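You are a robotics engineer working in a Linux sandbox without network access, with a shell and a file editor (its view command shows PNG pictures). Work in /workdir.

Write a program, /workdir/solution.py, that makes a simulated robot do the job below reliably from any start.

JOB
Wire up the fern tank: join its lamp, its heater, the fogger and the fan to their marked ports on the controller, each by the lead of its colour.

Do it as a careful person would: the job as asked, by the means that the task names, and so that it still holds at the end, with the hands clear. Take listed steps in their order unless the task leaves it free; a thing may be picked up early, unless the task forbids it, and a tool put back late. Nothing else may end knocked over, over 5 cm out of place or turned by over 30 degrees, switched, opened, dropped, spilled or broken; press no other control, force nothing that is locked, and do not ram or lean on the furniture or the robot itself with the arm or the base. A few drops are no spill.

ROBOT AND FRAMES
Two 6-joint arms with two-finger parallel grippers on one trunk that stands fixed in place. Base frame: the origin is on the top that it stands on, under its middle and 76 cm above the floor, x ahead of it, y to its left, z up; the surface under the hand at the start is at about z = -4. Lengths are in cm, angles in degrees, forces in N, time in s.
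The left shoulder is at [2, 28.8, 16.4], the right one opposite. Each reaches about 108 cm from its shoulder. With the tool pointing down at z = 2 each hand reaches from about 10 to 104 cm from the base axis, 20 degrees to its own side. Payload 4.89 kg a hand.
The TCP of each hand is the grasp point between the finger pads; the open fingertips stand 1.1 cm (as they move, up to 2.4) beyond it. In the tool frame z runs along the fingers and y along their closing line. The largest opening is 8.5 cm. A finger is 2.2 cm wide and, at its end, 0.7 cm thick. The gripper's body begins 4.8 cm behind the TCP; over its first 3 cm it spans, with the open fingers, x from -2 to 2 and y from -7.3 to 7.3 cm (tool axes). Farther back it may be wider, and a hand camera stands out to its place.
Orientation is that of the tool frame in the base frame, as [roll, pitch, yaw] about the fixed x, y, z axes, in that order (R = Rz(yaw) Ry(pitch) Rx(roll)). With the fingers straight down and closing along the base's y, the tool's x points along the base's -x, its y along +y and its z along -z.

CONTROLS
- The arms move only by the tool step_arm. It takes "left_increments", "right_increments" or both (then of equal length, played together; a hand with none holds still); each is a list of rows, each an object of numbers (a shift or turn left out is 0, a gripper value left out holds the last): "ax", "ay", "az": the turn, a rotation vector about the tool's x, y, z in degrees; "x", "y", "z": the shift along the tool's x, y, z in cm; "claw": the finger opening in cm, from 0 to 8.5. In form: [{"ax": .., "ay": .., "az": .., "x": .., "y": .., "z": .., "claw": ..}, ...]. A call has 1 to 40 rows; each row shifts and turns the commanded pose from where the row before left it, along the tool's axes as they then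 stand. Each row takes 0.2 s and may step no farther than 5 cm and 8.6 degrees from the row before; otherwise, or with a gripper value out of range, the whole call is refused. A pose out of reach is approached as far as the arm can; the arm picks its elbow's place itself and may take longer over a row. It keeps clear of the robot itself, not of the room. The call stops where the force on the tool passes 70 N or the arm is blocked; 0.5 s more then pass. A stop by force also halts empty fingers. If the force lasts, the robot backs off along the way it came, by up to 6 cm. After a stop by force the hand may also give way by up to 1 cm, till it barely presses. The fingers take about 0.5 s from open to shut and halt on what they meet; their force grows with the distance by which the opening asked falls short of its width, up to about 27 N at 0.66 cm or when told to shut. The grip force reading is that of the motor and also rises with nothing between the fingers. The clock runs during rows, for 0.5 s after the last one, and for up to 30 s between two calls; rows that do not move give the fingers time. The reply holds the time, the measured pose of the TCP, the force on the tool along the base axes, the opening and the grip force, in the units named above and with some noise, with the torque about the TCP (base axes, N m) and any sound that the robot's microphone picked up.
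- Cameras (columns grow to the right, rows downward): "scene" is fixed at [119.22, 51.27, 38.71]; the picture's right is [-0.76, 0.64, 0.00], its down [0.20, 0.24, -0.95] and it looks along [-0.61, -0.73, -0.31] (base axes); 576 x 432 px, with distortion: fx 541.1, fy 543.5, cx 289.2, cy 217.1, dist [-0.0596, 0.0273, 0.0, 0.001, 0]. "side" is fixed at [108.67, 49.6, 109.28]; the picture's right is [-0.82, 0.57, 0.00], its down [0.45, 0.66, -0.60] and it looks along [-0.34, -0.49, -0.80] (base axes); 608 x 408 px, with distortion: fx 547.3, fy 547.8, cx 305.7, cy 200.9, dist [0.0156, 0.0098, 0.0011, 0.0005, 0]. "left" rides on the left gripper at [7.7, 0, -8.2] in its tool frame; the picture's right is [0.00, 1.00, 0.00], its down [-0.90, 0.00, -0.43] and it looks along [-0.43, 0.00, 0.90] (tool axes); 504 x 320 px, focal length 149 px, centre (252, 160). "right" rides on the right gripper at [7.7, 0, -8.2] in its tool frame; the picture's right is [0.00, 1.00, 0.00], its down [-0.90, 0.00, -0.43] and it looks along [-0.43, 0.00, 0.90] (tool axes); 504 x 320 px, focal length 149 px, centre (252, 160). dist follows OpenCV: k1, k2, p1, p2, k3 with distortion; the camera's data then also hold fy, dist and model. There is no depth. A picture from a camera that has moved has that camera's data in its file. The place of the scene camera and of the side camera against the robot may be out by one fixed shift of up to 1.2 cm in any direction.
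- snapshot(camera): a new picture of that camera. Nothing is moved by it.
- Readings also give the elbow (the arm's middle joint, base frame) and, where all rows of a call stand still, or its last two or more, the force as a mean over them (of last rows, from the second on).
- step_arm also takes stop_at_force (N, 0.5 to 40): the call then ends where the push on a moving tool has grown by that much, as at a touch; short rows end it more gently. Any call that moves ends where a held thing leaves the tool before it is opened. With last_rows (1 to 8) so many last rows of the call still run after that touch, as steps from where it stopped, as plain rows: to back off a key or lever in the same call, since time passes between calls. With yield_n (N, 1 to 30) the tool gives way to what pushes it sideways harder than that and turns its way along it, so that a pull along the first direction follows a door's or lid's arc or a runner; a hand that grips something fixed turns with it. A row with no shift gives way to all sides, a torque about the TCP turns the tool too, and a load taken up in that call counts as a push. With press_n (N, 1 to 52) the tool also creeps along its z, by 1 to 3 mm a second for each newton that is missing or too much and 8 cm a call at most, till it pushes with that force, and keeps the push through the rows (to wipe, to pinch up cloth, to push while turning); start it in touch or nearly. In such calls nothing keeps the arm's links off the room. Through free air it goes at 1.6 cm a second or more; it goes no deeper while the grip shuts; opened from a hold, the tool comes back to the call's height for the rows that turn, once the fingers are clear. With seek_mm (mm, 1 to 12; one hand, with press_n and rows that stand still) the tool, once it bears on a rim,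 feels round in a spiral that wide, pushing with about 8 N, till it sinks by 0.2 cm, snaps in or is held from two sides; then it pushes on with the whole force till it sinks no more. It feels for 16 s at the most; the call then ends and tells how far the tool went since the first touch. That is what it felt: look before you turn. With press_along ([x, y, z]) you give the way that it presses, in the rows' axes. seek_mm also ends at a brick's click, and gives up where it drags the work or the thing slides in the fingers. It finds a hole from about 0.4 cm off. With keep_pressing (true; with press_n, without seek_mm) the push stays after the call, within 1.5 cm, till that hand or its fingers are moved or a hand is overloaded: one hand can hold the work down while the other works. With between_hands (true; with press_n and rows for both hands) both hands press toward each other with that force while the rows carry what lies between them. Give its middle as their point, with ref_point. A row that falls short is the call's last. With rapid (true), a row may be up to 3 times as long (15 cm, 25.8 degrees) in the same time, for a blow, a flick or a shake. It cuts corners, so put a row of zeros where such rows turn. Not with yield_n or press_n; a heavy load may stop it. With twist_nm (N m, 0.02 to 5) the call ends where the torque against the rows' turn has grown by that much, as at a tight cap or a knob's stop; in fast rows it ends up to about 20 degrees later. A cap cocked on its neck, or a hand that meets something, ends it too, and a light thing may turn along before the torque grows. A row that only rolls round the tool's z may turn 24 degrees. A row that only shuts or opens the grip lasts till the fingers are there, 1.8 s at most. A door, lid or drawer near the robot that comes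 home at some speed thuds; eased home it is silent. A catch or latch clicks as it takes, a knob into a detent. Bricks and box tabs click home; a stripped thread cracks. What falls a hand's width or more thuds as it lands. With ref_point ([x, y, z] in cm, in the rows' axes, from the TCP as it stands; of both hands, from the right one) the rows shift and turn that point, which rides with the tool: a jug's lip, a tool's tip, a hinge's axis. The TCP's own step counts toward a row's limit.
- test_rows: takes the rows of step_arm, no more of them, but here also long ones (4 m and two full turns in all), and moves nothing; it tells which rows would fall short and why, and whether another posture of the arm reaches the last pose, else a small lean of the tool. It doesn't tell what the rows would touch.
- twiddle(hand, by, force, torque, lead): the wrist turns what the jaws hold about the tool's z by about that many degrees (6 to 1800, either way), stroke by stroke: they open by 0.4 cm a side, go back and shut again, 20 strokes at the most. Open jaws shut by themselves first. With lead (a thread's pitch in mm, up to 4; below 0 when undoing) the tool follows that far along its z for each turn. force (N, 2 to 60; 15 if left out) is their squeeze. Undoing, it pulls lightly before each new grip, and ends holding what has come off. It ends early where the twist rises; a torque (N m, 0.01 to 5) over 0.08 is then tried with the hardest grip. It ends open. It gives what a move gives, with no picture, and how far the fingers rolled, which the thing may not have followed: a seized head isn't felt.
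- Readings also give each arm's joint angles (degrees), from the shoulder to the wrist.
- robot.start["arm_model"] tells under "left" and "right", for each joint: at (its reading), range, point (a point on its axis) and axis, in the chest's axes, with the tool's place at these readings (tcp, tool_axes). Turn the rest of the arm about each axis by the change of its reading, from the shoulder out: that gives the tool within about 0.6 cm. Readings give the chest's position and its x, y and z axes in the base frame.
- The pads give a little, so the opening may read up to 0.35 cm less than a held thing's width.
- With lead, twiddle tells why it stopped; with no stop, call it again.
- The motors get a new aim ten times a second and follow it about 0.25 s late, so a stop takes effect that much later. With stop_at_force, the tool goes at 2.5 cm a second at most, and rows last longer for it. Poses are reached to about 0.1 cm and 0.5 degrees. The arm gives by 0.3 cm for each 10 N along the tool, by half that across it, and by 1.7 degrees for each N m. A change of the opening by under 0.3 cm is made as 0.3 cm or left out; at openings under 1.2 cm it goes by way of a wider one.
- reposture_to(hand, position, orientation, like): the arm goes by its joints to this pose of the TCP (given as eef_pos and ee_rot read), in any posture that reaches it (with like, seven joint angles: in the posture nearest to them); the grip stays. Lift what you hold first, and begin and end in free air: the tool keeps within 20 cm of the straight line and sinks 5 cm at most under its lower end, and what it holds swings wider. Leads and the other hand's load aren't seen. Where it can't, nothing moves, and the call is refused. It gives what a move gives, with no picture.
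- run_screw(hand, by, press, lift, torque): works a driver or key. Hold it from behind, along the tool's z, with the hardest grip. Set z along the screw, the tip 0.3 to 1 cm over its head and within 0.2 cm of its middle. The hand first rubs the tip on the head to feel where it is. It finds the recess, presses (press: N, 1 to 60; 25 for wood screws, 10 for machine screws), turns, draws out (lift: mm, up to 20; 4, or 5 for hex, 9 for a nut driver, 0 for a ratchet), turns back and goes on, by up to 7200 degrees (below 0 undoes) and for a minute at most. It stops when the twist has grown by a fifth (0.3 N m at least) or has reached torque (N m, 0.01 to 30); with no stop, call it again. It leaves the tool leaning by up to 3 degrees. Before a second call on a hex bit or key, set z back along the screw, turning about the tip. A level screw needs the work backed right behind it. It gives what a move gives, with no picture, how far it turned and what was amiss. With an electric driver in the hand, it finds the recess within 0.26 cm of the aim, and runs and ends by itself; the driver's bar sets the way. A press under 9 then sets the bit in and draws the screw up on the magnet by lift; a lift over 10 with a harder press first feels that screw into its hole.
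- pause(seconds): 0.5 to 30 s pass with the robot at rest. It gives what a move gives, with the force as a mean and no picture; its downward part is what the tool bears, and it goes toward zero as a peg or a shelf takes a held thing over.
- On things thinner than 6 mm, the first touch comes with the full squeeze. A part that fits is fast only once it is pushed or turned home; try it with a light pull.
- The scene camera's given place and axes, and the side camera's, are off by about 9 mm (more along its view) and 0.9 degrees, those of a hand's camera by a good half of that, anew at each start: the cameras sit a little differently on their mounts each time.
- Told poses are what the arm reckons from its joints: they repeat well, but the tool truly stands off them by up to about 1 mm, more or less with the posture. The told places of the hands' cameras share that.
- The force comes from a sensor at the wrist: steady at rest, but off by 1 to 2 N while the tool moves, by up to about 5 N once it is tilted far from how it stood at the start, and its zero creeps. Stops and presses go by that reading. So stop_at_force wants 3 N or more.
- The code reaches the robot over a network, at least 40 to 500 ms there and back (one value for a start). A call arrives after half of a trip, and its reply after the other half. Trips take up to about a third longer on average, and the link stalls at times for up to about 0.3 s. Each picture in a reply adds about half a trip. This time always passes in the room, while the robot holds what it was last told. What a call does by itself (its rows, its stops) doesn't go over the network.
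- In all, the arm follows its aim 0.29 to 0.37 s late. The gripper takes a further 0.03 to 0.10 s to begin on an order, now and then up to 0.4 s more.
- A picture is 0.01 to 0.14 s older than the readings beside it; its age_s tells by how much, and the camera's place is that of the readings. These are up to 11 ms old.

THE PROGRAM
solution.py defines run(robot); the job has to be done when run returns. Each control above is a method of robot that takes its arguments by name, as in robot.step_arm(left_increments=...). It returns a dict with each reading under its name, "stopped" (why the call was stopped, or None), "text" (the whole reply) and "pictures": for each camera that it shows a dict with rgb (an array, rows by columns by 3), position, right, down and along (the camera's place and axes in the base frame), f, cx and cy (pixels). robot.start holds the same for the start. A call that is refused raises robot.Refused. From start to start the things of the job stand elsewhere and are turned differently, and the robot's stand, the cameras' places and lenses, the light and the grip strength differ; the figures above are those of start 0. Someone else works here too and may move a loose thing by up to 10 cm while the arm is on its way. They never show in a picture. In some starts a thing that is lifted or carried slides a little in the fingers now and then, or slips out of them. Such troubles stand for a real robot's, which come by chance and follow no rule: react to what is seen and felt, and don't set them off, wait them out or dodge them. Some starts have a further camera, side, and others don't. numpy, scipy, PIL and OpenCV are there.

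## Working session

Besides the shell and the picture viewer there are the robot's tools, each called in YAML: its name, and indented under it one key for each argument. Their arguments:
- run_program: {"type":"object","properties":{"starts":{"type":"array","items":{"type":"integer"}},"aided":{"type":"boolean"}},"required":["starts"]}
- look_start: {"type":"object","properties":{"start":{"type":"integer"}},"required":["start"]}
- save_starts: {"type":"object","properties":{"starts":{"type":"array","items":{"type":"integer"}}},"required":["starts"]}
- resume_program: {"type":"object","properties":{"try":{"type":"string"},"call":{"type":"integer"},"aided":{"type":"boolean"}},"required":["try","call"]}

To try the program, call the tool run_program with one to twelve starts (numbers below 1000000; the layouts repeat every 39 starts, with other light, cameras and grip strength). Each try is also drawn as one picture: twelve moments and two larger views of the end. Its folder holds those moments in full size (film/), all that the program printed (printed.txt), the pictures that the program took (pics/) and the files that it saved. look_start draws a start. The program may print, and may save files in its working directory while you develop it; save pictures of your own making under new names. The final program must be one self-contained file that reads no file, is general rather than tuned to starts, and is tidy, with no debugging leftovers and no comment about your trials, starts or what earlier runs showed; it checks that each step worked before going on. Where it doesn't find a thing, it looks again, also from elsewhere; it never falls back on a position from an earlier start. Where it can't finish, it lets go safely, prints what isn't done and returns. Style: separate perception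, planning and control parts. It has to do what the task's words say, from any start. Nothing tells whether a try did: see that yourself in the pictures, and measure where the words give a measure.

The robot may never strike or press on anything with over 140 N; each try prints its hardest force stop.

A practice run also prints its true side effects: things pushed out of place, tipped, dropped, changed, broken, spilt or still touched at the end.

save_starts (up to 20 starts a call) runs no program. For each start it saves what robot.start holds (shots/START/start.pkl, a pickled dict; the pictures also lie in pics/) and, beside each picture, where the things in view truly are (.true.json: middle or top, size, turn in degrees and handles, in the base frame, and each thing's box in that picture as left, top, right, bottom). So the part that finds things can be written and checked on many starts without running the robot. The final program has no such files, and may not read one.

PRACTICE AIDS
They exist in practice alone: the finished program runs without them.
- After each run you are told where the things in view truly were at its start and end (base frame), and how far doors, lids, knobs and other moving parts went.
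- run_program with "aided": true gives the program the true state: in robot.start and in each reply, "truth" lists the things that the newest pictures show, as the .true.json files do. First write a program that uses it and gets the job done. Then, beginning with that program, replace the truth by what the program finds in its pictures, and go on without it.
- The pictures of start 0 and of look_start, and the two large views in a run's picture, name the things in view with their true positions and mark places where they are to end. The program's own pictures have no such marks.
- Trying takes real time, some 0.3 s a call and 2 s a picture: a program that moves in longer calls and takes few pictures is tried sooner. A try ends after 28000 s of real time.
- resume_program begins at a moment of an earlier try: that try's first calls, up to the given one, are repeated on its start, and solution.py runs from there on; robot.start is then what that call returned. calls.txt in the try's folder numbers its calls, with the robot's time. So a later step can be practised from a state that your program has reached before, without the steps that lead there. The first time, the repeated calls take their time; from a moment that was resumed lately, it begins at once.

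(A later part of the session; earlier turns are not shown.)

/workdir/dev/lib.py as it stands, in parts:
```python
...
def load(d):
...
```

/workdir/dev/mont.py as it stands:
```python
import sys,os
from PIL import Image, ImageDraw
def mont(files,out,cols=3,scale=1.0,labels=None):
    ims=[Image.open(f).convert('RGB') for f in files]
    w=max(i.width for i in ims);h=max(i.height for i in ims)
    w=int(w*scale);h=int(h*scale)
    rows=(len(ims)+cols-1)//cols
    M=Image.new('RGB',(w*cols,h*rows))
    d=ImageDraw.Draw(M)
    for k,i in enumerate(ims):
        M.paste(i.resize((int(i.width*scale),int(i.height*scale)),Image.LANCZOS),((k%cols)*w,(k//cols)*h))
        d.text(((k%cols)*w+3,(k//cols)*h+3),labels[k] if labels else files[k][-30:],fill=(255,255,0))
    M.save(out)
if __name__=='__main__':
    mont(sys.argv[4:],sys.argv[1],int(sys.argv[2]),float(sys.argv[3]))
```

View /workdir/runs/013_start1/film.png

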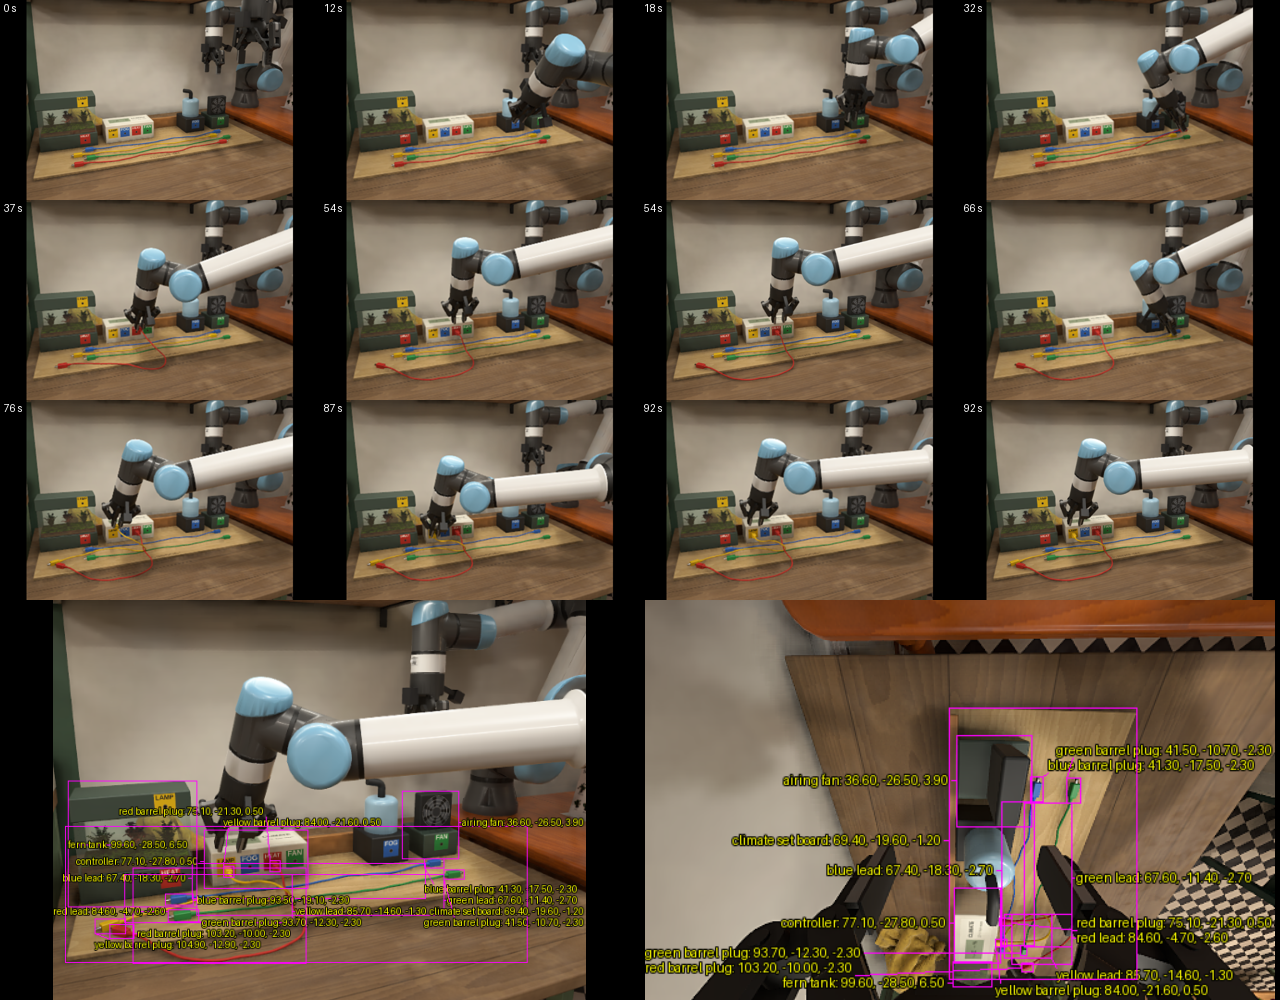

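```bash
cd /workdir; cat runs/013_start1/printed.txt | cut -c1-400; P=runs/013_start1/pics; python dev/mont.py dev/z.png 3 1 $P/011_left.png $P/018_left.png $P/022_left.png $P/025_left.png $P/029_left.png $P/031_left.png $P/034_left.png $P/036_left.png $P/038_left.png
```

```text
cal True [ 7.55  0.42 -7.45]
{'yellow': [array([ 83.94, -23.05,   0.1 ]), array([ 94.04, -23.43,  13.08])], 'red': [array([ 75.04, -22.86,   0.07]), array([ 94.24, -23.37,  -0.84])], 'blue': [array([ 49.27, -21.82,  -0.65]), array([ 79.57, -23.08,   0.03])], 'green': [array([ 36.8 , -21.35,  -0.75]), array([ 70.51, -22.7 ,  -0.09])]}
[ 77.26 -22.92   0.  ] -2.06660802941917
controller's lamp port 0 [ 83.94 -23.05   0.1 ]
controller's heater port 0 [ 75.04 -22.86   0.07]
controller's fogger port 0 [ 79.57 -23.08   0.03]
controller's fan port 0 [ 70.51 -22.7   -0.09]
lamp 0 [ 94.04 -23.43  13.08]
heater 0 [ 94.24 -23.37  -0.84]
fogger 1 [ 49.28 -21.89  -0.55]
fan 0 [ 36.8  -21.35  -0.75]
[Plug(colour='red', middle=array([45.87, -7.11, -2.35]), heading=np.float64(178.50118108626555), score=np.float32(0.73768103))] [([97.8, -9.0, -2.3], 90), ([45.7, -7.4, -2.3], 90)]
Plug(colour='red', middle=array([46.05, -7.52, -2.35]), heading=np.float64(177.1999932063269), score=np.float32(0.74134606))
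down None None [ 0.9 -0.9 -0.2] [-0.04 -0.02 -0.03]
shut 1.31 32.6 [ 0.6 -0.9 -0.2]
Pose(position=array([ 0.22, -0.  ,  2.27]), axes=array([[-0.87, -0.  , -0.5 ],
       [-0.  ,  1.  ,  0.  ],
       [ 0.5 ,  0.  , -0.87]]))
lifted [([97.5, -9.0, -2.3], 90), ([45.6, -7.5, 2.3], 91)] [46.01 -7.61  2.2 ] 1.31 [ 0.  -1.2 -0.7]
roll 0 1 [ 75.1  -22.81  -0.01] [([102.8, -10.0, -2.3], 90), ([75.2, -18.5, 3.1], 90)] [ 75.19 -18.2    3.13] [ 0.1  0.6 -0.2]
before [-0.58 -0.01 -0.02] [ 0.2  1.4 -0.8] 1.31 [([103.1, -10.0, -2.3], 90), ([75.2, -20.3, 0.0], 90)]
pressed [ 0.45 -0.13  0.39] [ 0.2  2.8 -1.5] 1.31 t: 47.6 | left joints allow a turn about the tool's z of: [110.0, -230.0] | the left tool went since the first touch: [-0.06, -1.1, 0.62] | heard: snap | stopped in row 5 (left hand): it sank and bears again, or is held from two sides; the commanded pose is now the measured one
[([103.1, -10.0, -2.3], 90), ([75.1, -21.3, 0.5], 87)]
pull [ 0.45 -0.13  0.38] [-0.6 -1.4 -0.6] 1.31 t: 49.1 | left joints allow a turn about the tool's z of: [110.0, -230.0]
pull [ 0.45 -0.13  0.38] [ 2.4 -5.8 -1.2] 1.31 t: 50.4 | left joints allow a turn about the tool's z of: [110.0, -230.0]
[([103.1, -10.0, -2.3], 90), ([75.1, -21.3, 0.5], 87)]
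end [([103.1, -10.0, -2.3], 90), ([75.1, -21.3, 0.5], 87)] [77.1, -27.8, 0.5]
controller's lamp port 0 [ 83.94 -23.05   0.1 ]
controller's heater port 0 [ 75.1  -22.81  -0.01]
controller's fogger port 0 [ 79.57 -23.08   0.03]
controller's fan port 0 [ 70.51 -22.7   -0.09]
lamp 0 [ 94.04 -23.43  13.08]
heater 0 [ 94.24 -23.37  -0.84]
fogger 1 [ 49.2  -21.9   -0.52]
fan 0 [ 36.8  -21.35  -0.75]
[Plug(colour='yellow', middle=array([ 45.61, -13.81,  -2.35]), heading=np.float64(-178.92276141659534), score=np.float32(0.6379278))] [([97.6, -15.8, -2.3], 90), ([45.4, -14.2, -2.3], 90)]
Plug(colour='yellow', middle=array([ 45.71, -14.28,  -2.35]), heading=np.float64(176.21745515353365), score=np.float32(0.6157267))
down None None [ 0.3 -1.  -0.2] [-0.06  0.04 -0.04]
shut 1.31 32.7 [ 0.3 -1.3  0. ]
Pose(position=array([0.24, 0.  , 2.25]), axes=array([[-0.87,  0.  , -0.5 ],
       [ 0.  ,  1.  , -0.01],
       [ 0.5 , -0.01, -0.87]]))
lifted [([97.4, -15.8, -2.3], 90), ([45.5, -14.3, 2.2], 90)] [ 45.8  -14.39   2.19] 1.31 [-0.1 -1.  -0.9]
roll 10 1 [ 83.88 -23.12   0.22] [([104.9, -12.9, -2.3], 90), ([84.1, -18.5, 3.1], 90)] [ 84.13 -18.32   3.11] [ 0.2  1.2 -0.5]
before [-0.54 -0.01  0.02] [ 0.2  1.1 -1. ] 1.31 [([104.9, -12.9, -2.3], 90), ([84.0, -20.5, 0.3], 90)]
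pressed [0.55 0.13 0.14] [ 0.   3.1 -1.3] 1.31 t: 85.6 | left joints allow a turn about the tool's z of: [110.0, -240.0] | the left tool went since the first touch: [-0.02, -0.82, 0.18] | heard: snap | stopped in row 5 (left hand): it sank and bears again, or is held from two sides; the commanded pose is now the measured one
[([104.9, -12.9, -2.3], 90), ([84.0, -21.6, 0.5], 87)]
pull [0.55 0.12 0.14] [-0.5 -1.7 -0.6] 1.31 t: 87.0 | left joints allow a turn about the tool's z of: [110.0, -240.0]
pull [0.54 0.12 0.14] [ 2.1 -5.6 -0.9] 1.31 t: 88.4 | left joints allow a turn about the tool's z of: [110.0, -240.0]
[([104.9, -12.9, -2.3], 90), ([84.0, -21.6, 0.5], 87)]
end [([104.9, -12.9, -2.3], 90), ([84.0, -21.6, 0.5], 87)] [77.1, -27.8, 0.5]
```

View /workdir/dev/z.png

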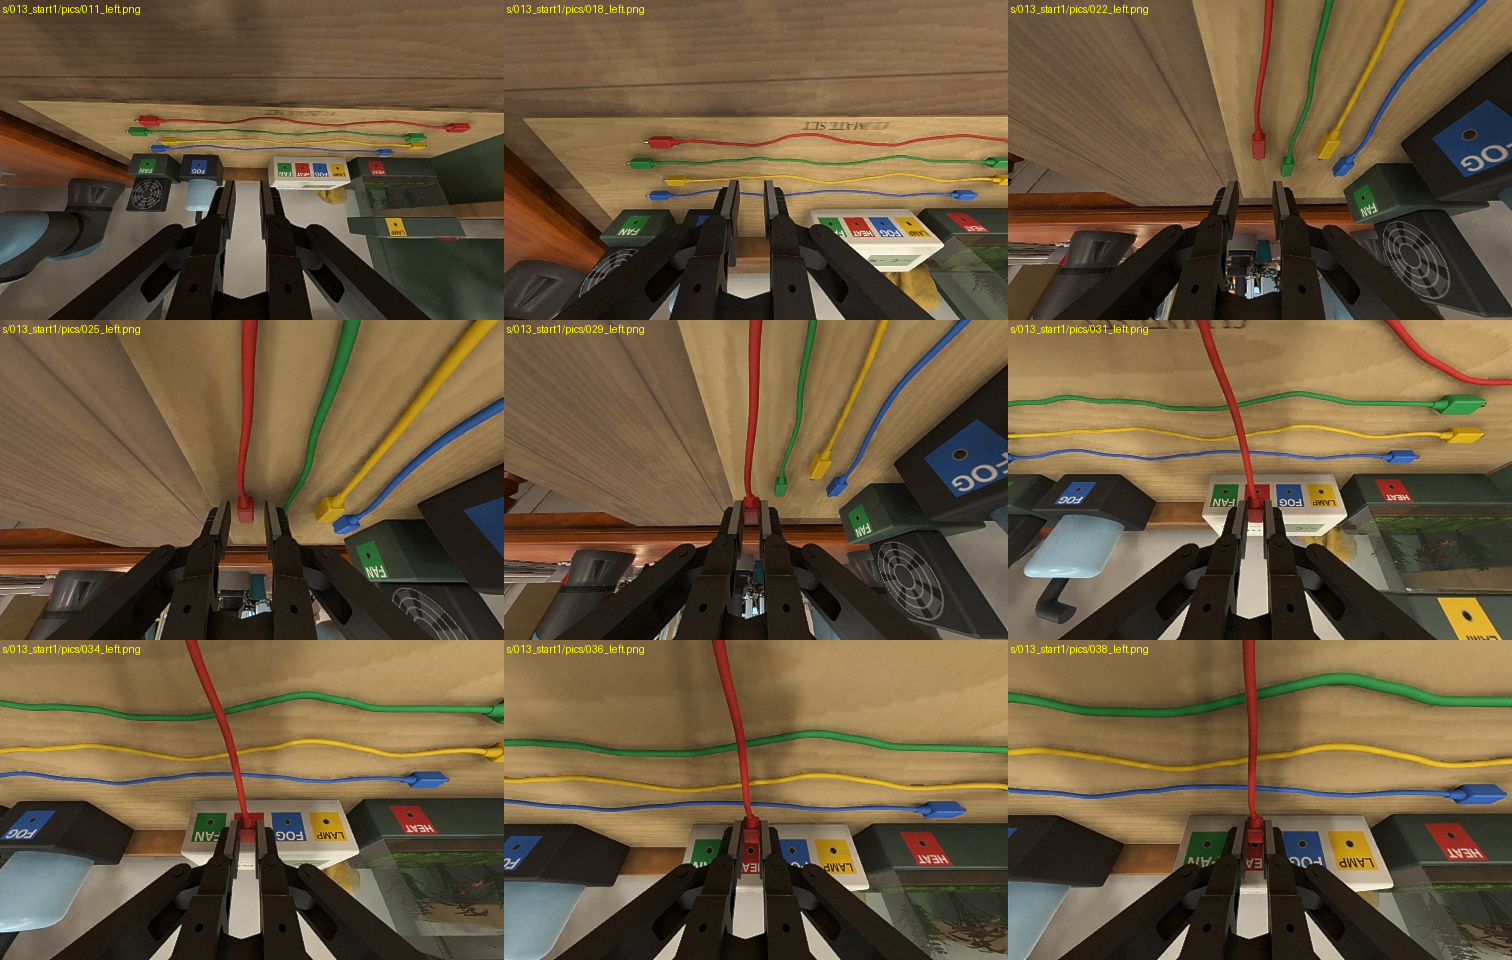

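```bash
cd /workdir; cat dev/model.py dev/rt.py dev/reach.py dev/collect.py dev/kin.py| cut -c1-260; python - <<'E'
import json,glob
for n in (0,1,2,3,11,12,15,26):
    T=json.load(open(glob.glob(f'/workdir/shots/{n}/pics/*scene.true.json')[0]))
    if n==0: print(json.dumps(T)[:1800])
    T=T if isinstance(T,list) else T.get('things',T)
    print(n,[(t['name'][:6],t.get('turn',t.get('yaw'))) for t in T if 'plug' not in t['name'] and 'lead' not in t['name']])
E
```

```text
import sys,pickle,json,glob,numpy as np
sys.path.insert(0,'/workdir/dev')
from kin import *
np.set_printoptions(precision=1,suppress=True,linewidth=170)
def rot(ax,deg):
    t=np.radians(deg);c,s=np.cos(t),np.sin(t);R=np.zeros(t.shape+(3,3));i,j,k=ax,(ax+1)%3,(ax+2)%3
    R[...,i,i]=1;R[...,j,j]=c;R[...,k,k]=c;R[...,j,k]=-s;R[...,k,j]=s;return R
def frames(Q,by=-42):
    # Q: N x 6 (q1,q2,q4,q5,q6,q7)
    R1=rot(2,Q[:,0]);O=np.array([6,by,16.4]);n=R1[:,:,1]
    R2=R1@rot(1,Q[:,1]);S=O+13.8*n;E=O+0.7*n+42.5*R2[:,:,2]
    R3=R2@rot(1,Q[:,2]);W1=E+39.2*R3[:,:,2];W2=W1+12.7*n
    R4=R1@rot(1,Q[:,1]+Q[:,2]-Q[:,3]);u=R4[:,:,0];W=W2+10*u
    R5=R4@rot(0,-(Q[:,4]-90))@rot(2,-Q[:,5])@np.diag([-1,1,-1.])
    return dict(O=np.tile(O,(len(Q),1)),n=n,S=S,E=E,W1=W1,W2=W2,W=W,u=u,R=R5,X=W+24.2*R5[:,:,2],up=R2[:,:,2])
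def caps(Q,by=-42,w=4.7):
    F=frames(Q,by);n=F['n'];R=F['R'];X=F['X'];T=lambda *v:X+R@np.array(v,float)
    C={'base':(F['O']+[0,0,2],F['O']-[0,0,12],6.2),'shoulder':(F['O']+3.8*n,F['O']+15.8*n,6),'upper':(F['S'],F['S']+40*F['up'],5),'elbow':(F['E']+2*n,F['E']+14*n,5.5),
     'fore':(F['E'],F['W1'],3.8),'w1':(F['W1']-2*n,F['W1']+12*n,4),'w2':(F['W2']-F['u'],F['W']+F['u'],4),'w3':(T(0,0,-26.2),T(0,0,-9),4.2),
     'cam':(T(3,0,-11),T(7.7,0,-8.7),2.0),'box':(T(-4.5,0,-11.5),T(-4.5,0,-9),2.2),'body':(T(0,-w-.6,-6.3),T(0,w+.6,-6.3),2),'f1':(T(0,w,0.3),T(0,w,-5),1.1),'f2':(T(0,-w,0.3),T(0,-w,-5),1.1)}
    k=np.linspace(0,1,12)[None,:,None]
    return {nm:(a[:,None]*(1-k)+b[:,None]*k,r) for nm,(a,b,r) in C.items()}
def boxd(P,lo,hi):
    d=np.maximum(np.array(lo)-P,P-np.array(hi))
    return (np.linalg.norm(np.maximum(d,0),axis=-1)+np.minimum(d.max(-1),0)).min(-1)
def room(dx,dy,fan=None):
    o=np.array([dx,dy,0.]);B={'shelf':([31.3,-70,53.2],[130,-25.4,57]),'wall':([-100,-100,-20],[200,-57,200]),'dark':([-60,-70,67],[33,-35,71]),
      'bracket':([-5.8,-70,60],[-3.3,-41.2,70]),'card':([-13,-28.6,0],[-11,-18,13.6]),'table':([-50,-100,-20],[120,100,-2]),'top':([-50,-100,-20],[22,100,0]),
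      'fogger':([45,-32,-3],[54.5,-21,15]),'fan':([30.5,-32,-3],[42,-21,10.8]),'tank':([88,-34,-3],[112,-20,16])}
    B={k:(lo+o,hi+o) for k,(lo,hi) in B.items()}
    B['mast']=(np.array([-5,-5,0]),np.array([5,5,100]))
    return B
SELF=[(a,b) for a in ('w2','w3','cam','box','body','f1','f2') for b in ('base','shoulder','upper')]+[(a,'fore') for a in ('cam','box','body','f1','f2')]+[('w1','base'),('w1','shoulder'),('w1','upper')]
def clear(Q,B,by=-42,w=4.7):
    C=caps(Q,by,w);D={}
    for nm,(P,r) in C.items():
        if nm=='base': continue
        for b,(lo,hi) in B.items():
            if nm=='shoulder' and b not in('card','wall'): continue
            if b=='bracket':
                dx=np.maximum(np.maximum(lo[0]-P[...,0],P[...,0]-hi[0]),0);dn=np.maximum((P[...,1]-hi[1])-(P[...,2]-lo[2]),0)*.707
                D[nm,b]=np.hypot(dx,dn).min(-1)-r
            else: D[nm,b]=boxd(P,lo,hi)-r
    for a,b in SELF:
        D[a,b]=np.linalg.norm(C[a][0][:,::2,None]-C[b][0][:,None],axis=-1).min((1,2))-C[a][1]-C[b][1]
    return D
six=lambda q:np.array(q)[[0,1,3,4,5,6]]
def path(W,n=14): 
    W=np.array(W,float);k=np.linspace(0,1,n)[:,None];return np.vstack([a+(b-a)*k for a,b in zip(W,W[1:])])
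def report(Q,B,lim=4,n=14,**kw):
    D=clear(Q,B,**kw);return {a+'/'+b:(round(float(d.min()),1),round(float(d.argmin()/n),1)) for (a,b),d in sorted(D.items(),key=lambda t:t[1].min()) if d.min()<lim}
if __name__=='__main__':
    st=pickle.load(open('/workdir/shots/0/start.pkl','rb'));a=Arm(st['arm_model']['right'],np.array(st['chest position']))
    q=np.array([20,30,0,70,130,60,25.]);x,R,P,A=a.fk(q);F=frames(six(q)[None]);print(x,F['X'],np.abs(R-F['R'][0]).max())
    for o,q in (((0,0),[-3.5,-25.4,131.8,127.7,77.2,-3.6]),((-5,0),[-3.4,-25.5,131.9,130.4,75.9,-3.5]),((-5,-5),[6,-35.8,133.2,120.8,76.5,5.9]),
       ((0,0),[29.9,-4.2,147.8,198,59.8,0]),((0,0),[10,-4.9,148,198,60,0]),((0,0),[-10.1,-6.8,148,196,60,0]),((0,0),[10.1,-23.2,148,179.6,60,0]),((0,0),[0,-20.2,148,184,60,0]),((0,0),[-9.9,-18.1,148,184.7,60,0]),((0,0),[-18.4,-15.9,148,187.5,60,0]),((0,0),[-26
        print(q,report(np.array([q]),room(*o),3))
    for o,q in (((0,0),[14.4,5.1,111.8,116.9,90,14]),((0,0),[0.5,.8,116.5,117,90,0]),((0,0),[-3.7,-26,129.1,103.1,90,-3.7]),((0,0),[9.5,-30.6,131.3,100.7,90,9.5]),((-5,0),[-21,-27.2,136.9,109.6,90,-21]),((-5,0),[-3.6,-25.9,129,103,90,-3.6]),((-5,-5),[-17.6,-22
        print('start',q,report(np.array([q]),room(*o),3))
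import sys;sys.path.insert(0,'/workdir/dev')
from optroute import *
qa=-38
for d,p,s,p2 in ((15,45,80,70),(14,45,90,80),(16,50,90,85)):
  print(d,p,s,p2)
  for o,q in BACK:
    W=[q,c([q[0],q[1],q[2]+d,p,s,q[5]]),c([q[0],q[1],159,p2,70,0]),c([qa,q[1],160,p2,62,0]),c([qa,-10,160,75,62,0]),c([-24,3,158,75,62,0]),c([0,5,148,70,62,0])]
    r=report(path(W,30)[3:],RO[o],2.6,30,w=1.5);print(o,q[:2],r)
import sys;sys.path.insert(0,'/workdir/dev')
from model import *
st=pickle.load(open('/workdir/shots/0/start.pkl','rb'));A={h:Arm(st['arm_model'][h],np.array(st['chest position'])) for h in('left','right')}
seed={'right':np.array([15,55,0,48,103,90,60.]),'left':np.array([-50,30,0,80,110,90,40.])}
def sol(h,body,yaw,tilt,roll):
    R=grip(yaw,tilt,roll);t=np.radians(tilt)
    off=grip(0,tilt,0).T@np.array([1.2,0,-(2.4*np.cos(t)+1.1*np.sin(t)+.08-.65)])
    q,e=A[h].ik(np.array(body)-R@off,R,seed[h],150);return q,e
for bx,by in((69.8,-19.5),(68.4,-17.3),(62.9,-18.9),(62.9,-23.9)):
    print('board',bx,by)
    for h,nm,x,y,z,yaw in [('right','FAN',1.4,-1.5,0,-90),('right','FANback',1.4,4,3,-90),('right','FOG',10.2,-1.5,0,-90),('right','heater',24.7,-1.5,-.8,-90),('right','heaterback',24.7,4,2,-90),('right','lamp',24.7,-1.5,12.6,-90),('right','lampback',24.7,4,14
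        ('left','LAMP',14.6,-1.5,0,-90),('left','HEAT',5.8,-1.5,0,-90),('left','FOG',10.2,-1.5,0,-90),('left','fan',-32.5,-1.5,0,-90),('left','yn',-24,4.6,-2.3,-179),('left','bn',-28,1.2,-2.3,-155)]:
        o=[]
        for r in range(-40,51,10):
            q,e=sol(h,[bx+x,by+y,z],yaw,30,r);o.append('%3d/%3d'%(q[1],q[3]) if e<.05 else '   -   ')
        print(f'{h[0]} {nm:10s}',' '.join(o))

def via(q):
    a,b,d,t=q[0],q[1],q[3],q[6]
    if b<-5: W=[cfg(a,b,d+15,45,80,t),cfg(a,b,156,70,70,0),cfg(-36,b,156,70,62,0),cfg(-36,-9,156.5,75,62,0),cfg(-22,3,156,75,62,0),cfg(0,5,148,70,62,0)]
    else: W=[cfg(a,b,d+1,25,90,t),cfg(a,4,135,65,80,t)]
    return W+[cfg(25,6,140,65,80,10),cfg(51,8,120,20,90,30),cfg(51,30,88,0,90,40),cfg(51,56,48,0,90,40),cfg(22,56,48,0,90,22)]
def run(robot):
    b=B(robot);np.set_printoptions(precision=1)
    import builtins
    T={t['name']:t for t in robot.start['truth']};bd=T['climate set board'];c=np.array([*bd['centre'][:2],0]);yaw=(bd['yaw']%360)-180
    P=lambda *v:c+rv([0,0,yaw])@np.array(v,float)
    def mv(h,p,g,tag=None,claw=None):
        import io,contextlib
        with contextlib.redirect_stdout(io.StringIO()) as f:
            try: b.move(h,p,grip(g[0]+yaw,*g[1:]),claw=claw,step=3.5,still=2)
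            except SystemError: pass
        if b.last['stopped'] or 'leant' in b.last['text']: print(f.getvalue()[:300]);raise SystemError
        if tag: b.snap(h,tag)
    mv('left',[55,14,22],(0,0,0),'L0')
    mv('left',[50,4,12],(-90,15,0),'S1');mv('left',[70,4,12],(-90,15,10),'S2')
    mv('left',P(-20,6,4),(-90,30,0),'fog_far',1.3);mv('left',P(-20,3,2.5),(-90,30,0),'fog_near');mv('left',P(-22,8,8),(-90,30,0))
    mv('left',P(-24,9,8),(-179,0,0),'near0',8.5);mv('left',P(-24,9,6),(-179,30,0),'near30')
    mv('left',[48,10,22],(-90,10,0));mv('left',[45,55,28],(0,0,0))
    for i,q in enumerate(via(b.last['right_joint angles'])):
        if b.go('right',q,1.5): b.save();return
        if i==0: b.last=robot.step_arm(right_increments=[{'claw':2.0}])
    print('entered',b.last['t'])
    b.claw('right',8.5);b.snap('right','R0')
    mv('right',P(22,9,5),(0,15,0),'far15');mv('right',P(24,9,4),(0,30,0),'far30')
    mv('right',P(24.7,7,4),(-90,30,22),'heat',1.3);mv('right',P(24.7,4,15),(-90,30,25),'lamp');mv('right',P(24.7,7,4),(-90,30,22))
    mv('right',P(10.2,6,4),(-90,30,-20),'ctl');b.snap('scene','end')
    b.save()
import numpy as np, pickle
from scipy.spatial.transform import Rotation as Rot
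def rv(v): return Rot.from_rotvec(np.radians(v)).as_matrix()
class Arm:
    def __init__(s,m,chest):
        s.at=np.array(m['at']);s.rng=np.array(m['range']);s.pt=np.array(m['point'])+chest;s.ax=np.array(m['axis'])
        s.tcp=np.array(m['tcp'])+chest;s.R=np.array(m['tool_axes']).T
        s.idx=[0,1,3,4,5,6]
    def fk(s,q):
        R=np.eye(3);t=np.zeros(3);P=[];A=[]
        for i in s.idx:
            a=R@s.ax[i];p=R@s.pt[i]+t;P.append(p);A.append(a)
            Q=rv(a/np.linalg.norm(a)*(q[i]-s.at[i]))
            R=Q@R;t=Q@(t-p)+p
        return R@s.tcp+t,R@s.R,np.array(P),np.array(A)
    def ik(s,p,R,q0,n=60):
        q=np.array(q0,float)
        for _ in range(n):
            x,Rx,P,A=s.fk(q)
            e=np.r_[p-x,30*Rot.from_matrix(R@Rx.T).as_rotvec()]
            if np.linalg.norm(e)<0.01:break
            J=np.r_[np.cross(A,x-P).T,30*A.T]
            d=np.degrees(J.T@np.linalg.solve(J@J.T+1.0*np.eye(6),e))
            d*=min(1,15/np.abs(d).max())
            q[s.idx]+=d
            q[3]=max(q[3],2)
        return q,np.linalg.norm(e)
def grip(axis_yaw,tilt,roll):
    a=np.array([np.cos(np.radians(axis_yaw)),np.sin(np.radians(axis_yaw)),0]);z=np.array([0,0,-1.]);x=-a;y=np.cross(z,x)
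    R=np.c_[x,y,z]@rv([0,-tilt,0])
    return rv(a*roll)@R
if __name__=='__main__':
    st=pickle.load(open('shots/0/start.pkl','rb'))
    arms={h:Arm(st['arm_model'][h],np.array(st['chest position'])) for h in('left','right')}
    np.set_printoptions(precision=1,suppress=True,linewidth=150)
    def path(h,poses):
        a=arms[h];q=a.at.copy();x,R,_,_=a.fk(q)
        for name,p,R2 in poses:
            p=np.array(p,float)
            w=Rot.from_matrix(R2@R.T).as_rotvec()
            for k in np.linspace(0,1,12)[1:]:
                q,e=a.ik(x+(p-x)*k,Rot.from_rotvec(w*k).as_matrix()@R,q)
            x,R=p,R2
            print(h,name,p,'q',q,'err %.2f'%e,'elbow',a.fk(q)[2][2],'z',R2[:,2].round(2))
    for tilt in(30,):
      path('right',[('red far',(98,-9,-2.3),grip(-5,tilt,0)),('red far',(98,-6,-2.3),grip(-5,tilt,0)),('yel far',(98,-14,-2.3),grip(-5,tilt,0))]+
        [('heat r%d'%r,(93,-19.5,0),grip(-92,tilt,r)) for r in(30,20,10,0)]+[('heat pre r%d'%r,(93,-14,0),grip(-92,tilt,r)) for r in(30,20,10,0)]+[('lamp r%d'%r,(93,-14,13),grip(-92,tilt,r)) for r in(45,30,20,10,0)]+
        [('fog',(80,-14,0),grip(-90,tilt,0)),('fan',(64,-14,0),grip(-90,tilt,0)),('fogger',(47,-14,0),grip(-90,tilt,0)),('fan',(31,-14,0),grip(-90,tilt,0)),('near',(40,-10,-2),grip(-170,tilt,0))])
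      path('left',[('mid',(50,-10,10),grip(-90,tilt,0)),('near',(44,-7,-2.3),grip(-170,tilt,0)),('near',(35,-23,-2.3),grip(-170,tilt,0))]+
        [('lampport r%d'%r,(84,-20,0),grip(-92,tilt,r)) for r in(30,20,10,0)]+[('heatport r%d'%r,(75,-20,0),grip(-92,tilt,r)) for r in(10,0)]+[('fan',(31,-26,0),grip(-90,tilt,0))])
{"time_s": 0.0, "things": [{"name": "blue lead", "centre": [65.7, -17.1, -2.7], "corners": [[41.8, -17.0, -2.3], [41.8, -17.0, -2.3], [89.6, -17.3, -2.3], [89.6, -17.3, -2.3]], "top_z": -2.3, "box": [148, 246, 363, 323]}, {"name": "blue barrel plug", "centre": [91.8, -17.3, -2.3], "size": [1.3, 1.3, 4.8], "yaw": 80.0, "tilt": 90, "foot_top_z": [-3.0, -1.7], "box": [117, 318, 148, 334]}, {"name": "blue barrel plug", "centre": [39.6, -17.0, -2.3], "size": [1.3, 1.3, 4.8], "yaw": -79.0, "tilt": 90, "foot_top_z": [-3.0, -1.7], "box": [363, 239, 379, 249]}, {"name": "yellow lead", "centre": [69.8, -13.7, -2.7], "corners": [[45.8, -13.6, -2.3], [45.8, -13.6, -2.3], [93.6, -13.9, -2.3], [93.6, -13.9, -2.3]], "top_z": -2.3, "box": [132, 256, 363, 341]}, {"name": "yellow barrel plug", "centre": [95.8, -13.9, -2.3], "size": [1.3, 1.3, 4.8], "yaw": 83.0, "tilt": 90, "foot_top_z": [-3.0, -1.7], "box": [100, 336, 133, 354]}, {"name": "yellow barrel plug", "centre": [43.7, -13.6, -2.3], "size": [1.3, 1.3, 4.8], "yaw": -79.0, "tilt": 90, "foot_top_z": [-3.0, -1.7], "box": [361, 249, 379, 259]}, {"name": "green lead", "centre": [65.7, -10.3, -2.7], "corners": [[41.9, -10.2, -2.3], [41.9, -10.2, -2.3], [89.7, -10.5, -2.3], [89.7, -10.5, -2.3]], "top_z": -2.3, "box": [168, 256, 390, 341]}, {"name": "green barrel plug", "centre": [91.8, -10.5, -2.3], "size": [1.3, 1.3, 4.8], "yaw": 87.0, "tilt": 90, "foot_top_z": [-3.0, -1.7], "box": [137, 337, 170, 355]}, {"name": "green barrel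 plug", "centre": [39.7, -10.2, -2.3], "size": [1.3, 1.3, 4.8], "yaw": -81.0, "tilt": 90, "foot_top_z": [-3.0, -1.7], "box": [388, 249, 405, 259]}, {"name": "red lead", "centre": [69.8, -7.0, -2.7], "corners": [[45.9, -6.8, -2.3], [45.9, -6.8, -2.3], [93.7, -7.1, -2.3], [93.7, -7.1, -2.3]], "top_z": -2.3, "box": [1
0 [('fogger', 180.0), ('airing', 180.0), ('climat', 180.0), ('contro', 180.0)]
1 [('airing', 178.0), ('fogger', 178.0), ('climat', 178.0)]
2 [('fogger', 178.0), ('airing', -179.0), ('climat', -179.0), ('contro', -179.0)]
3 [('fogger', -179.0), ('airing', -179.0), ('climat', -179.0), ('contro', -179.0)]
11 [('airing', 177.0), ('fogger', 177.0), ('climat', 177.0), ('contro', 177.0)]
12 [('fogger', -179.0), ('airing', -179.0), ('climat', -179.0), ('contro', -179.0)]
15 [('fogger', 177.0), ('airing', 177.0), ('climat', 177.0), ('contro', 177.0)]
26 [('airing', -180.0), ('fogger', -180.0), ('climat', -180.0)]
```

```bash
cd /workdir; python - <<'E'
import pickle
L,S=pickle.load(open('runs/013_start1/log.pkl','rb'))
for n,k,o in L:
    if 'press_n' in k: print({a:b for a,b in o.items() if a not in('truth','pictures','text')}.keys()); print(o['text']); break
st=pickle.load(open('shots/0/start.pkl','rb'));print(st.keys());print(st['arm_model']['right']['range'],st['arm_model']['left']['range'])
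print([ (n,list(o['pictures']),len(o.get('truth',[]))) for n,k,o in L[:8]])
for n,k,o in L[-3:]:
    for t in o.get('truth',[]): print(t)
    print()
E
cat runs/013_start1/calls.txt | head -12 | cut -c1-200
```

```text
dict_keys(['stopped', 't', 'left_eef_pos', 'left_ee_rot', 'left_contact_force', 'left_mean force', 'left_torque', 'left_width', 'left_finger_force', 'left_joint angles', 'left_elbow', 'right_eef_pos', 'right_ee_rot', 'right_contact_force', 'right_mean force', 'right_torque', 'right_width', 'right_finger_force', 'right_joint angles', 'right_elbow', "left joints allow a turn about the tool's z of", 'the left tool went since the first touch', 'chest position', 'chest axes', 'heard', 'stopped in row 5 (left hand)'])
t: 47.6
left_eef_pos: [75.17, -20.12, 2.66]
left_ee_rot: [-177.1, 26.0, 89.3]
left_contact_force: [0.2, 2.8, -1.5]
left_mean force: [-0.73, 10.59, 0.26]
left_torque: [-0.08, 0.08, 0.03]
left_width: 1.31
left_finger_force: 32.9
left_joint angles: [27.3, 66.0, 0.0, 40.2, 115.8, 65.6, -61.9]
left_elbow: [40.2, 23.51, 33.72]
right_eef_pos: [36.35, -30.55, 21.49]
right_ee_rot: [180.0, 0.0, -180.0]
right_contact_force: [0.1, 0.2, -0.2]
right_mean force: [0.12, 0.1, 0.04]
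right_torque: [-0.03, 0.01, 0.01]
right_width: 8.51
right_finger_force: 0.1
right_joint angles: [-3.7, -25.9, 0.0, 129.1, 103.2, 90.0, -3.7]
right_elbow: [-12.5, -40.09, 54.59]
left joints allow a turn about the tool's z of: [110.0, -230.0]
the left tool went since the first touch: [-0.06, -1.1, 0.62]
chest position: [-0.01, -0.02, 16.39]
chest axes: [[1.0, -0.0003, 0.0], [0.0003, 1.0, 0.0], [0.0, 0.0, 1.0]]
heard: snap
stopped in row 5 (left hand): it sank and bears again, or is held from two sides; the commanded pose is now the measured one
dict_keys(['stopped', 'text', 't', 'left_eef_pos', 'left_ee_rot', 'left_contact_force', 'left_torque', 'left_width', 'left_finger_force', 'left_joint angles', 'left_elbow', 'right_eef_pos', 'right_ee_rot', 'right_contact_force', 'right_torque', 'right_width', 'right_finger_force', 'right_joint angles', 'right_elbow', 'chest position', 'chest axes', 'pictures', 'arm_model'])
[[-170.0, 170.0], [-95.0, 112.0], [0.0, 0.0], [2.0, 164.0], [-66.0, 273.0], [-170.0, 170.0], [-175.0, 175.0]] [[-170.0, 170.0], [-95.0, 112.0], [0.0, 0.0], [2.0, 164.0], [-66.0, 273.0], [-170.0, 170.0], [-175.0, 175.0]]
[('step_arm', [], 15), ('step_arm', [], 15), ('snapshot', ['left'], 15), ('step_arm', [], 15), ('snapshot', ['left'], 15), ('step_arm', [], 15), ('snapshot', ['left'], 15), ('step_arm', [], 16)]
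{'name': 'blue lead', 'centre': [67.4, -18.3, -2.7], 'corners': [[43.5, -17.5, -2.3], [91.3, -19.0, -2.3], [91.3, -19.0, -2.3], [43.5, -17.5, -2.3]], 'top_z': -2.3}
{'name': 'blue barrel plug', 'centre': [93.5, -19.1, -2.3], 'size': [1.3, 1.3, 4.8], 'yaw': 123.0, 'tilt': 90, 'foot_top_z': [-3.0, -1.7]}
{'name': 'blue barrel plug', 'centre': [41.3, -17.5, -2.3], 'size': [1.3, 1.3, 4.8], 'yaw': -1.0, 'tilt': 90, 'foot_top_z': [-3.0, -1.7]}
{'name': 'yellow lead', 'centre': [85.7, -14.6, -1.3], 'corners': [[76.8, -11.4, -2.4], [102.8, -13.6, -2.3], [102.8, -13.6, -2.3], [76.3, -8.8, 0.0]], 'top_z': 1.9}
{'name': 'yellow barrel plug', 'centre': [104.9, -12.9, -2.3], 'size': [1.3, 1.3, 4.8], 'yaw': -136.0, 'tilt': 90, 'foot_top_z': [-3.0, -1.7]}
{'name': 'yellow barrel plug', 'centre': [84.0, -21.6, 0.5], 'size': [1.3, 1.3, 4.8], 'yaw': -167.0, 'tilt': 87, 'foot_top_z': [-0.4, 1.3]}
{'name': 'green lead', 'centre': [67.6, -11.4, -2.7], 'corners': [[43.7, -10.7, -2.3], [43.7, -10.7, -2.3], [91.5, -12.2, -2.3], [91.5, -12.2, -2.3]], 'top_z': -2.3}
{'name': 'green barrel plug', 'centre': [93.7, -12.3, -2.3], 'size': [1.3, 1.3, 4.8], 'yaw': -35.0, 'tilt': 90, 'foot_top_z': [-3.0, -1.7]}
{'name': 'green barrel plug', 'centre': [41.5, -10.7, -2.3], 'size': [1.3, 1.3, 4.8], 'yaw': -45.0, 'tilt': 90, 'foot_top_z': [-3.0, -1.7]}
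{'name': 'red lead', 'centre': [84.6, -4.7, -2.6], 'corners': [[76.1, -2.3, -3.1], [75.1, -19.1, 0.6], [101.6, -8.5, -2.3], [92.5, 0.4, -3.8]], 'top_z': 0.6}
{'name': 'red barrel plug', 'centre': [103.2, -10.0, -2.3], 'size': [1.3, 1.3, 4.8], 'yaw': -91.0, 'tilt': 90, 'foot_top_z': [-3.0, -1.7]}
{'name': 'red barrel plug', 'centre': [75.1, -21.3, 0.5], 'size': [1.3, 1.3, 4.8], 'yaw': -54.0, 'tilt': 88, 'foot_top_z': [-0.3, 1.2]}
{'name': 'controller', 'centre': [77.1, -27.8, 0.5], 'size': [19.0, 10.0, 7.0], 'yaw': 178.0, 'tilt': 0, 'foot_top_z': [-3.0, 4.0]}
{'name': 'climate set board', 'centre': [69.4, -19.6, -1.2], 'size': [82.0, 29.0, 5.5], 'yaw': 178.0, 'tilt': 0, 'foot_top_z': [-4.0, 1.5]}
{'name': 'fern tank', 'centre': [99.6, -28.5, 6.5], 'size': [20.0, 10.0, 19.0], 'yaw': 178.0, 'tilt': 0, 'foot_top_z': [-3.0, 16.0]}
{'name': 'airing fan', 'centre': [36.6, -26.5, 3.9], 'size': [9.0, 10.0, 13.8], 'yaw': 178.0, 'tilt': 0, 'foot_top_z': [-3.0, 10.8]}

{'name': 'blue lead', 'centre': [67.4, -18.3, -2.7], 'corners': [[43.5, -17.5, -2.3], [91.3, -19.0, -2.3], [91.3, -19.0, -2.3], [43.5, -17.5, -2.3]], 'top_z': -2.3}
{'name': 'blue barrel plug', 'centre': [93.5, -19.1, -2.3], 'size': [1.3, 1.3, 4.8], 'yaw': 123.0, 'tilt': 90, 'foot_top_z': [-3.0, -1.7]}
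{'name': 'blue barrel plug', 'centre': [41.3, -17.5, -2.3], 'size': [1.3, 1.3, 4.8], 'yaw': -1.0, 'tilt': 90, 'foot_top_z': [-3.0, -1.7]}
{'name': 'yellow lead', 'centre': [85.7, -14.6, -1.3], 'corners': [[76.8, -11.4, -2.4], [102.8, -13.6, -2.3], [102.8, -13.6, -2.3], [76.3, -8.8, 0.0]], 'top_z': 1.9}
{'name': 'yellow barrel plug', 'centre': [104.9, -12.9, -2.3], 'size': [1.3, 1.3, 4.8], 'yaw': -136.0, 'tilt': 90, 'foot_top_z': [-3.0, -1.7]}
{'name': 'yellow barrel plug', 'centre': [84.0, -21.6, 0.5], 'size': [1.3, 1.3, 4.8], 'yaw': -167.0, 'tilt': 87, 'foot_top_z': [-0.4, 1.3]}
{'name': 'green lead', 'centre': [67.6, -11.4, -2.7], 'corners': [[43.7, -10.7, -2.3], [43.7, -10.7, -2.3], [91.5, -12.2, -2.3], [91.5, -12.2, -2.3]], 'top_z': -2.3}
{'name': 'green barrel plug', 'centre': [93.7, -12.3, -2.3], 'size': [1.3, 1.3, 4.8], 'yaw': -35.0, 'tilt': 90, 'foot_top_z': [-3.0, -1.7]}
{'name': 'green barrel plug', 'centre': [41.5, -10.7, -2.3], 'size': [1.3, 1.3, 4.8], 'yaw': -45.0, 'tilt': 90, 'foot_top_z': [-3.0, -1.7]}
{'name': 'red lead', 'centre': [84.6, -4.7, -2.6], 'corners': [[76.1, -2.3, -3.1], [75.1, -19.1, 0.6], [101.6, -8.5, -2.3], [92.5, 0.4, -3.8]], 'top_z': 0.6}
{'name': 'red barrel plug', 'centre': [103.2, -10.0, -2.3], 'size': [1.3, 1.3, 4.8], 'yaw': -91.0, 'tilt': 90, 'foot_top_z': [-3.0, -1.7]}
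{'name': 'red barrel plug', 'centre': [75.1, -21.3, 0.5], 'size': [1.3, 1.3, 4.8], 'yaw': -54.0, 'tilt': 88, 'foot_top_z': [-0.3, 1.2]}
{'name': 'controller', 'centre': [77.1, -27.8, 0.5], 'size': [19.0, 10.0, 7.0], 'yaw': 178.0, 'tilt': 0, 'foot_top_z': [-3.0, 4.0]}
{'name': 'climate set board', 'centre': [69.4, -19.6, -1.2], 'size': [82.0, 29.0, 5.5], 'yaw': 178.0, 'tilt': 0, 'foot_top_z': [-4.0, 1.5]}
{'name': 'fern tank', 'centre': [99.6, -28.5, 6.5], 'size': [20.0, 10.0, 19.0], 'yaw': 178.0, 'tilt': 0, 'foot_top_z': [-3.0, 16.0]}
{'name': 'airing fan', 'centre': [36.6, -26.5, 3.9], 'size': [9.0, 10.0, 13.8], 'yaw': 178.0, 'tilt': 0, 'foot_top_z': [-3.0, 10.8]}

{'name': 'blue lead', 'centre': [67.4, -18.3, -2.7], 'corners': [[43.5, -17.5, -2.3], [91.3, -19.0, -2.3], [91.3, -19.0, -2.3], [43.5, -17.5, -2.3]], 'top_z': -2.3}
{'name': 'blue barrel plug', 'centre': [93.5, -19.1, -2.3], 'size': [1.3, 1.3, 4.8], 'yaw': 123.0, 'tilt': 90, 'foot_top_z': [-3.0, -1.7]}
{'name': 'blue barrel plug', 'centre': [41.3, -17.5, -2.3], 'size': [1.3, 1.3, 4.8], 'yaw': -1.0, 'tilt': 90, 'foot_top_z': [-3.0, -1.7]}
{'name': 'yellow lead', 'centre': [85.7, -14.6, -1.3], 'corners': [[76.8, -11.4, -2.4], [102.8, -13.6, -2.3], [102.8, -13.6, -2.3], [76.3, -8.8, 0.0]], 'top_z': 1.9}
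{'name': 'yellow barrel plug', 'centre': [104.9, -12.9, -2.3], 'size': [1.3, 1.3, 4.8], 'yaw': -136.0, 'tilt': 90, 'foot_top_z': [-3.0, -1.7]}
{'name': 'yellow barrel plug', 'centre': [84.0, -21.6, 0.5], 'size': [1.3, 1.3, 4.8], 'yaw': -167.0, 'tilt': 87, 'foot_top_z': [-0.4, 1.3]}
{'name': 'green lead', 'centre': [67.6, -11.4, -2.7], 'corners': [[43.7, -10.7, -2.3], [43.7, -10.7, -2.3], [91.5, -12.2, -2.3], [91.5, -12.2, -2.3]], 'top_z': -2.3}
{'name': 'green barrel plug', 'centre': [93.7, -12.3, -2.3], 'size': [1.3, 1.3, 4.8], 'yaw': -35.0, 'tilt': 90, 'foot_top_z': [-3.0, -1.7]}
{'name': 'green barrel plug', 'centre': [41.5, -10.7, -2.3], 'size': [1.3, 1.3, 4.8], 'yaw': -45.0, 'tilt': 90, 'foot_top_z': [-3.0, -1.7]}
{'name': 'red lead', 'centre': [84.6, -4.7, -2.6], 'corners': [[76.1, -2.3, -3.1], [75.1, -19.1, 0.6], [101.6, -8.5, -2.3], [92.5, 0.4, -3.8]], 'top_z': 0.6}
{'name': 'red barrel plug', 'centre': [103.2, -10.0, -2.3], 'size': [1.3, 1.3, 4.8], 'yaw': -91.0, 'tilt': 90, 'foot_top_z': [-3.0, -1.7]}
{'name': 'red barrel plug', 'centre': [75.1, -21.3, 0.5], 'size': [1.3, 1.3, 4.8], 'yaw': -54.0, 'tilt': 88, 'foot_top_z': [-0.3, 1.2]}
{'name': 'controller', 'centre': [77.1, -27.8, 0.5], 'size': [19.0, 10.0, 7.0], 'yaw': 178.0, 'tilt': 0, 'foot_top_z': [-3.0, 4.0]}
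{'name': 'climate set board', 'centre': [69.4, -19.6, -1.2], 'size': [82.0, 29.0, 5.5], 'yaw': 178.0, 'tilt': 0, 'foot_top_z': [-4.0, 1.5]}
{'name': 'fern tank', 'centre': [99.6, -28.5, 6.5], 'size': [20.0, 10.0, 19.0], 'yaw': 178.0, 'tilt': 0, 'foot_top_z': [-3.0, 16.0]}
{'name': 'airing fan', 'centre': [36.6, -26.5, 3.9], 'size': [9.0, 10.0, 13.8], 'yaw': 178.0, 'tilt': 0, 'foot_top_z': [-3.0, 10.8]}

1 3.7 s step_arm
2 4.6 s step_arm
3 4.7 s snapshot
4 6.1 s step_arm
5 6.2 s snapshot
6 9.3 s step_arm
7 9.3 s snapshot
8 11.7 s step_arm
9 11.8 s snapshot
10 14.2 s step_arm
11 14.2 s snapshot
12 17.8 s step_arm
```

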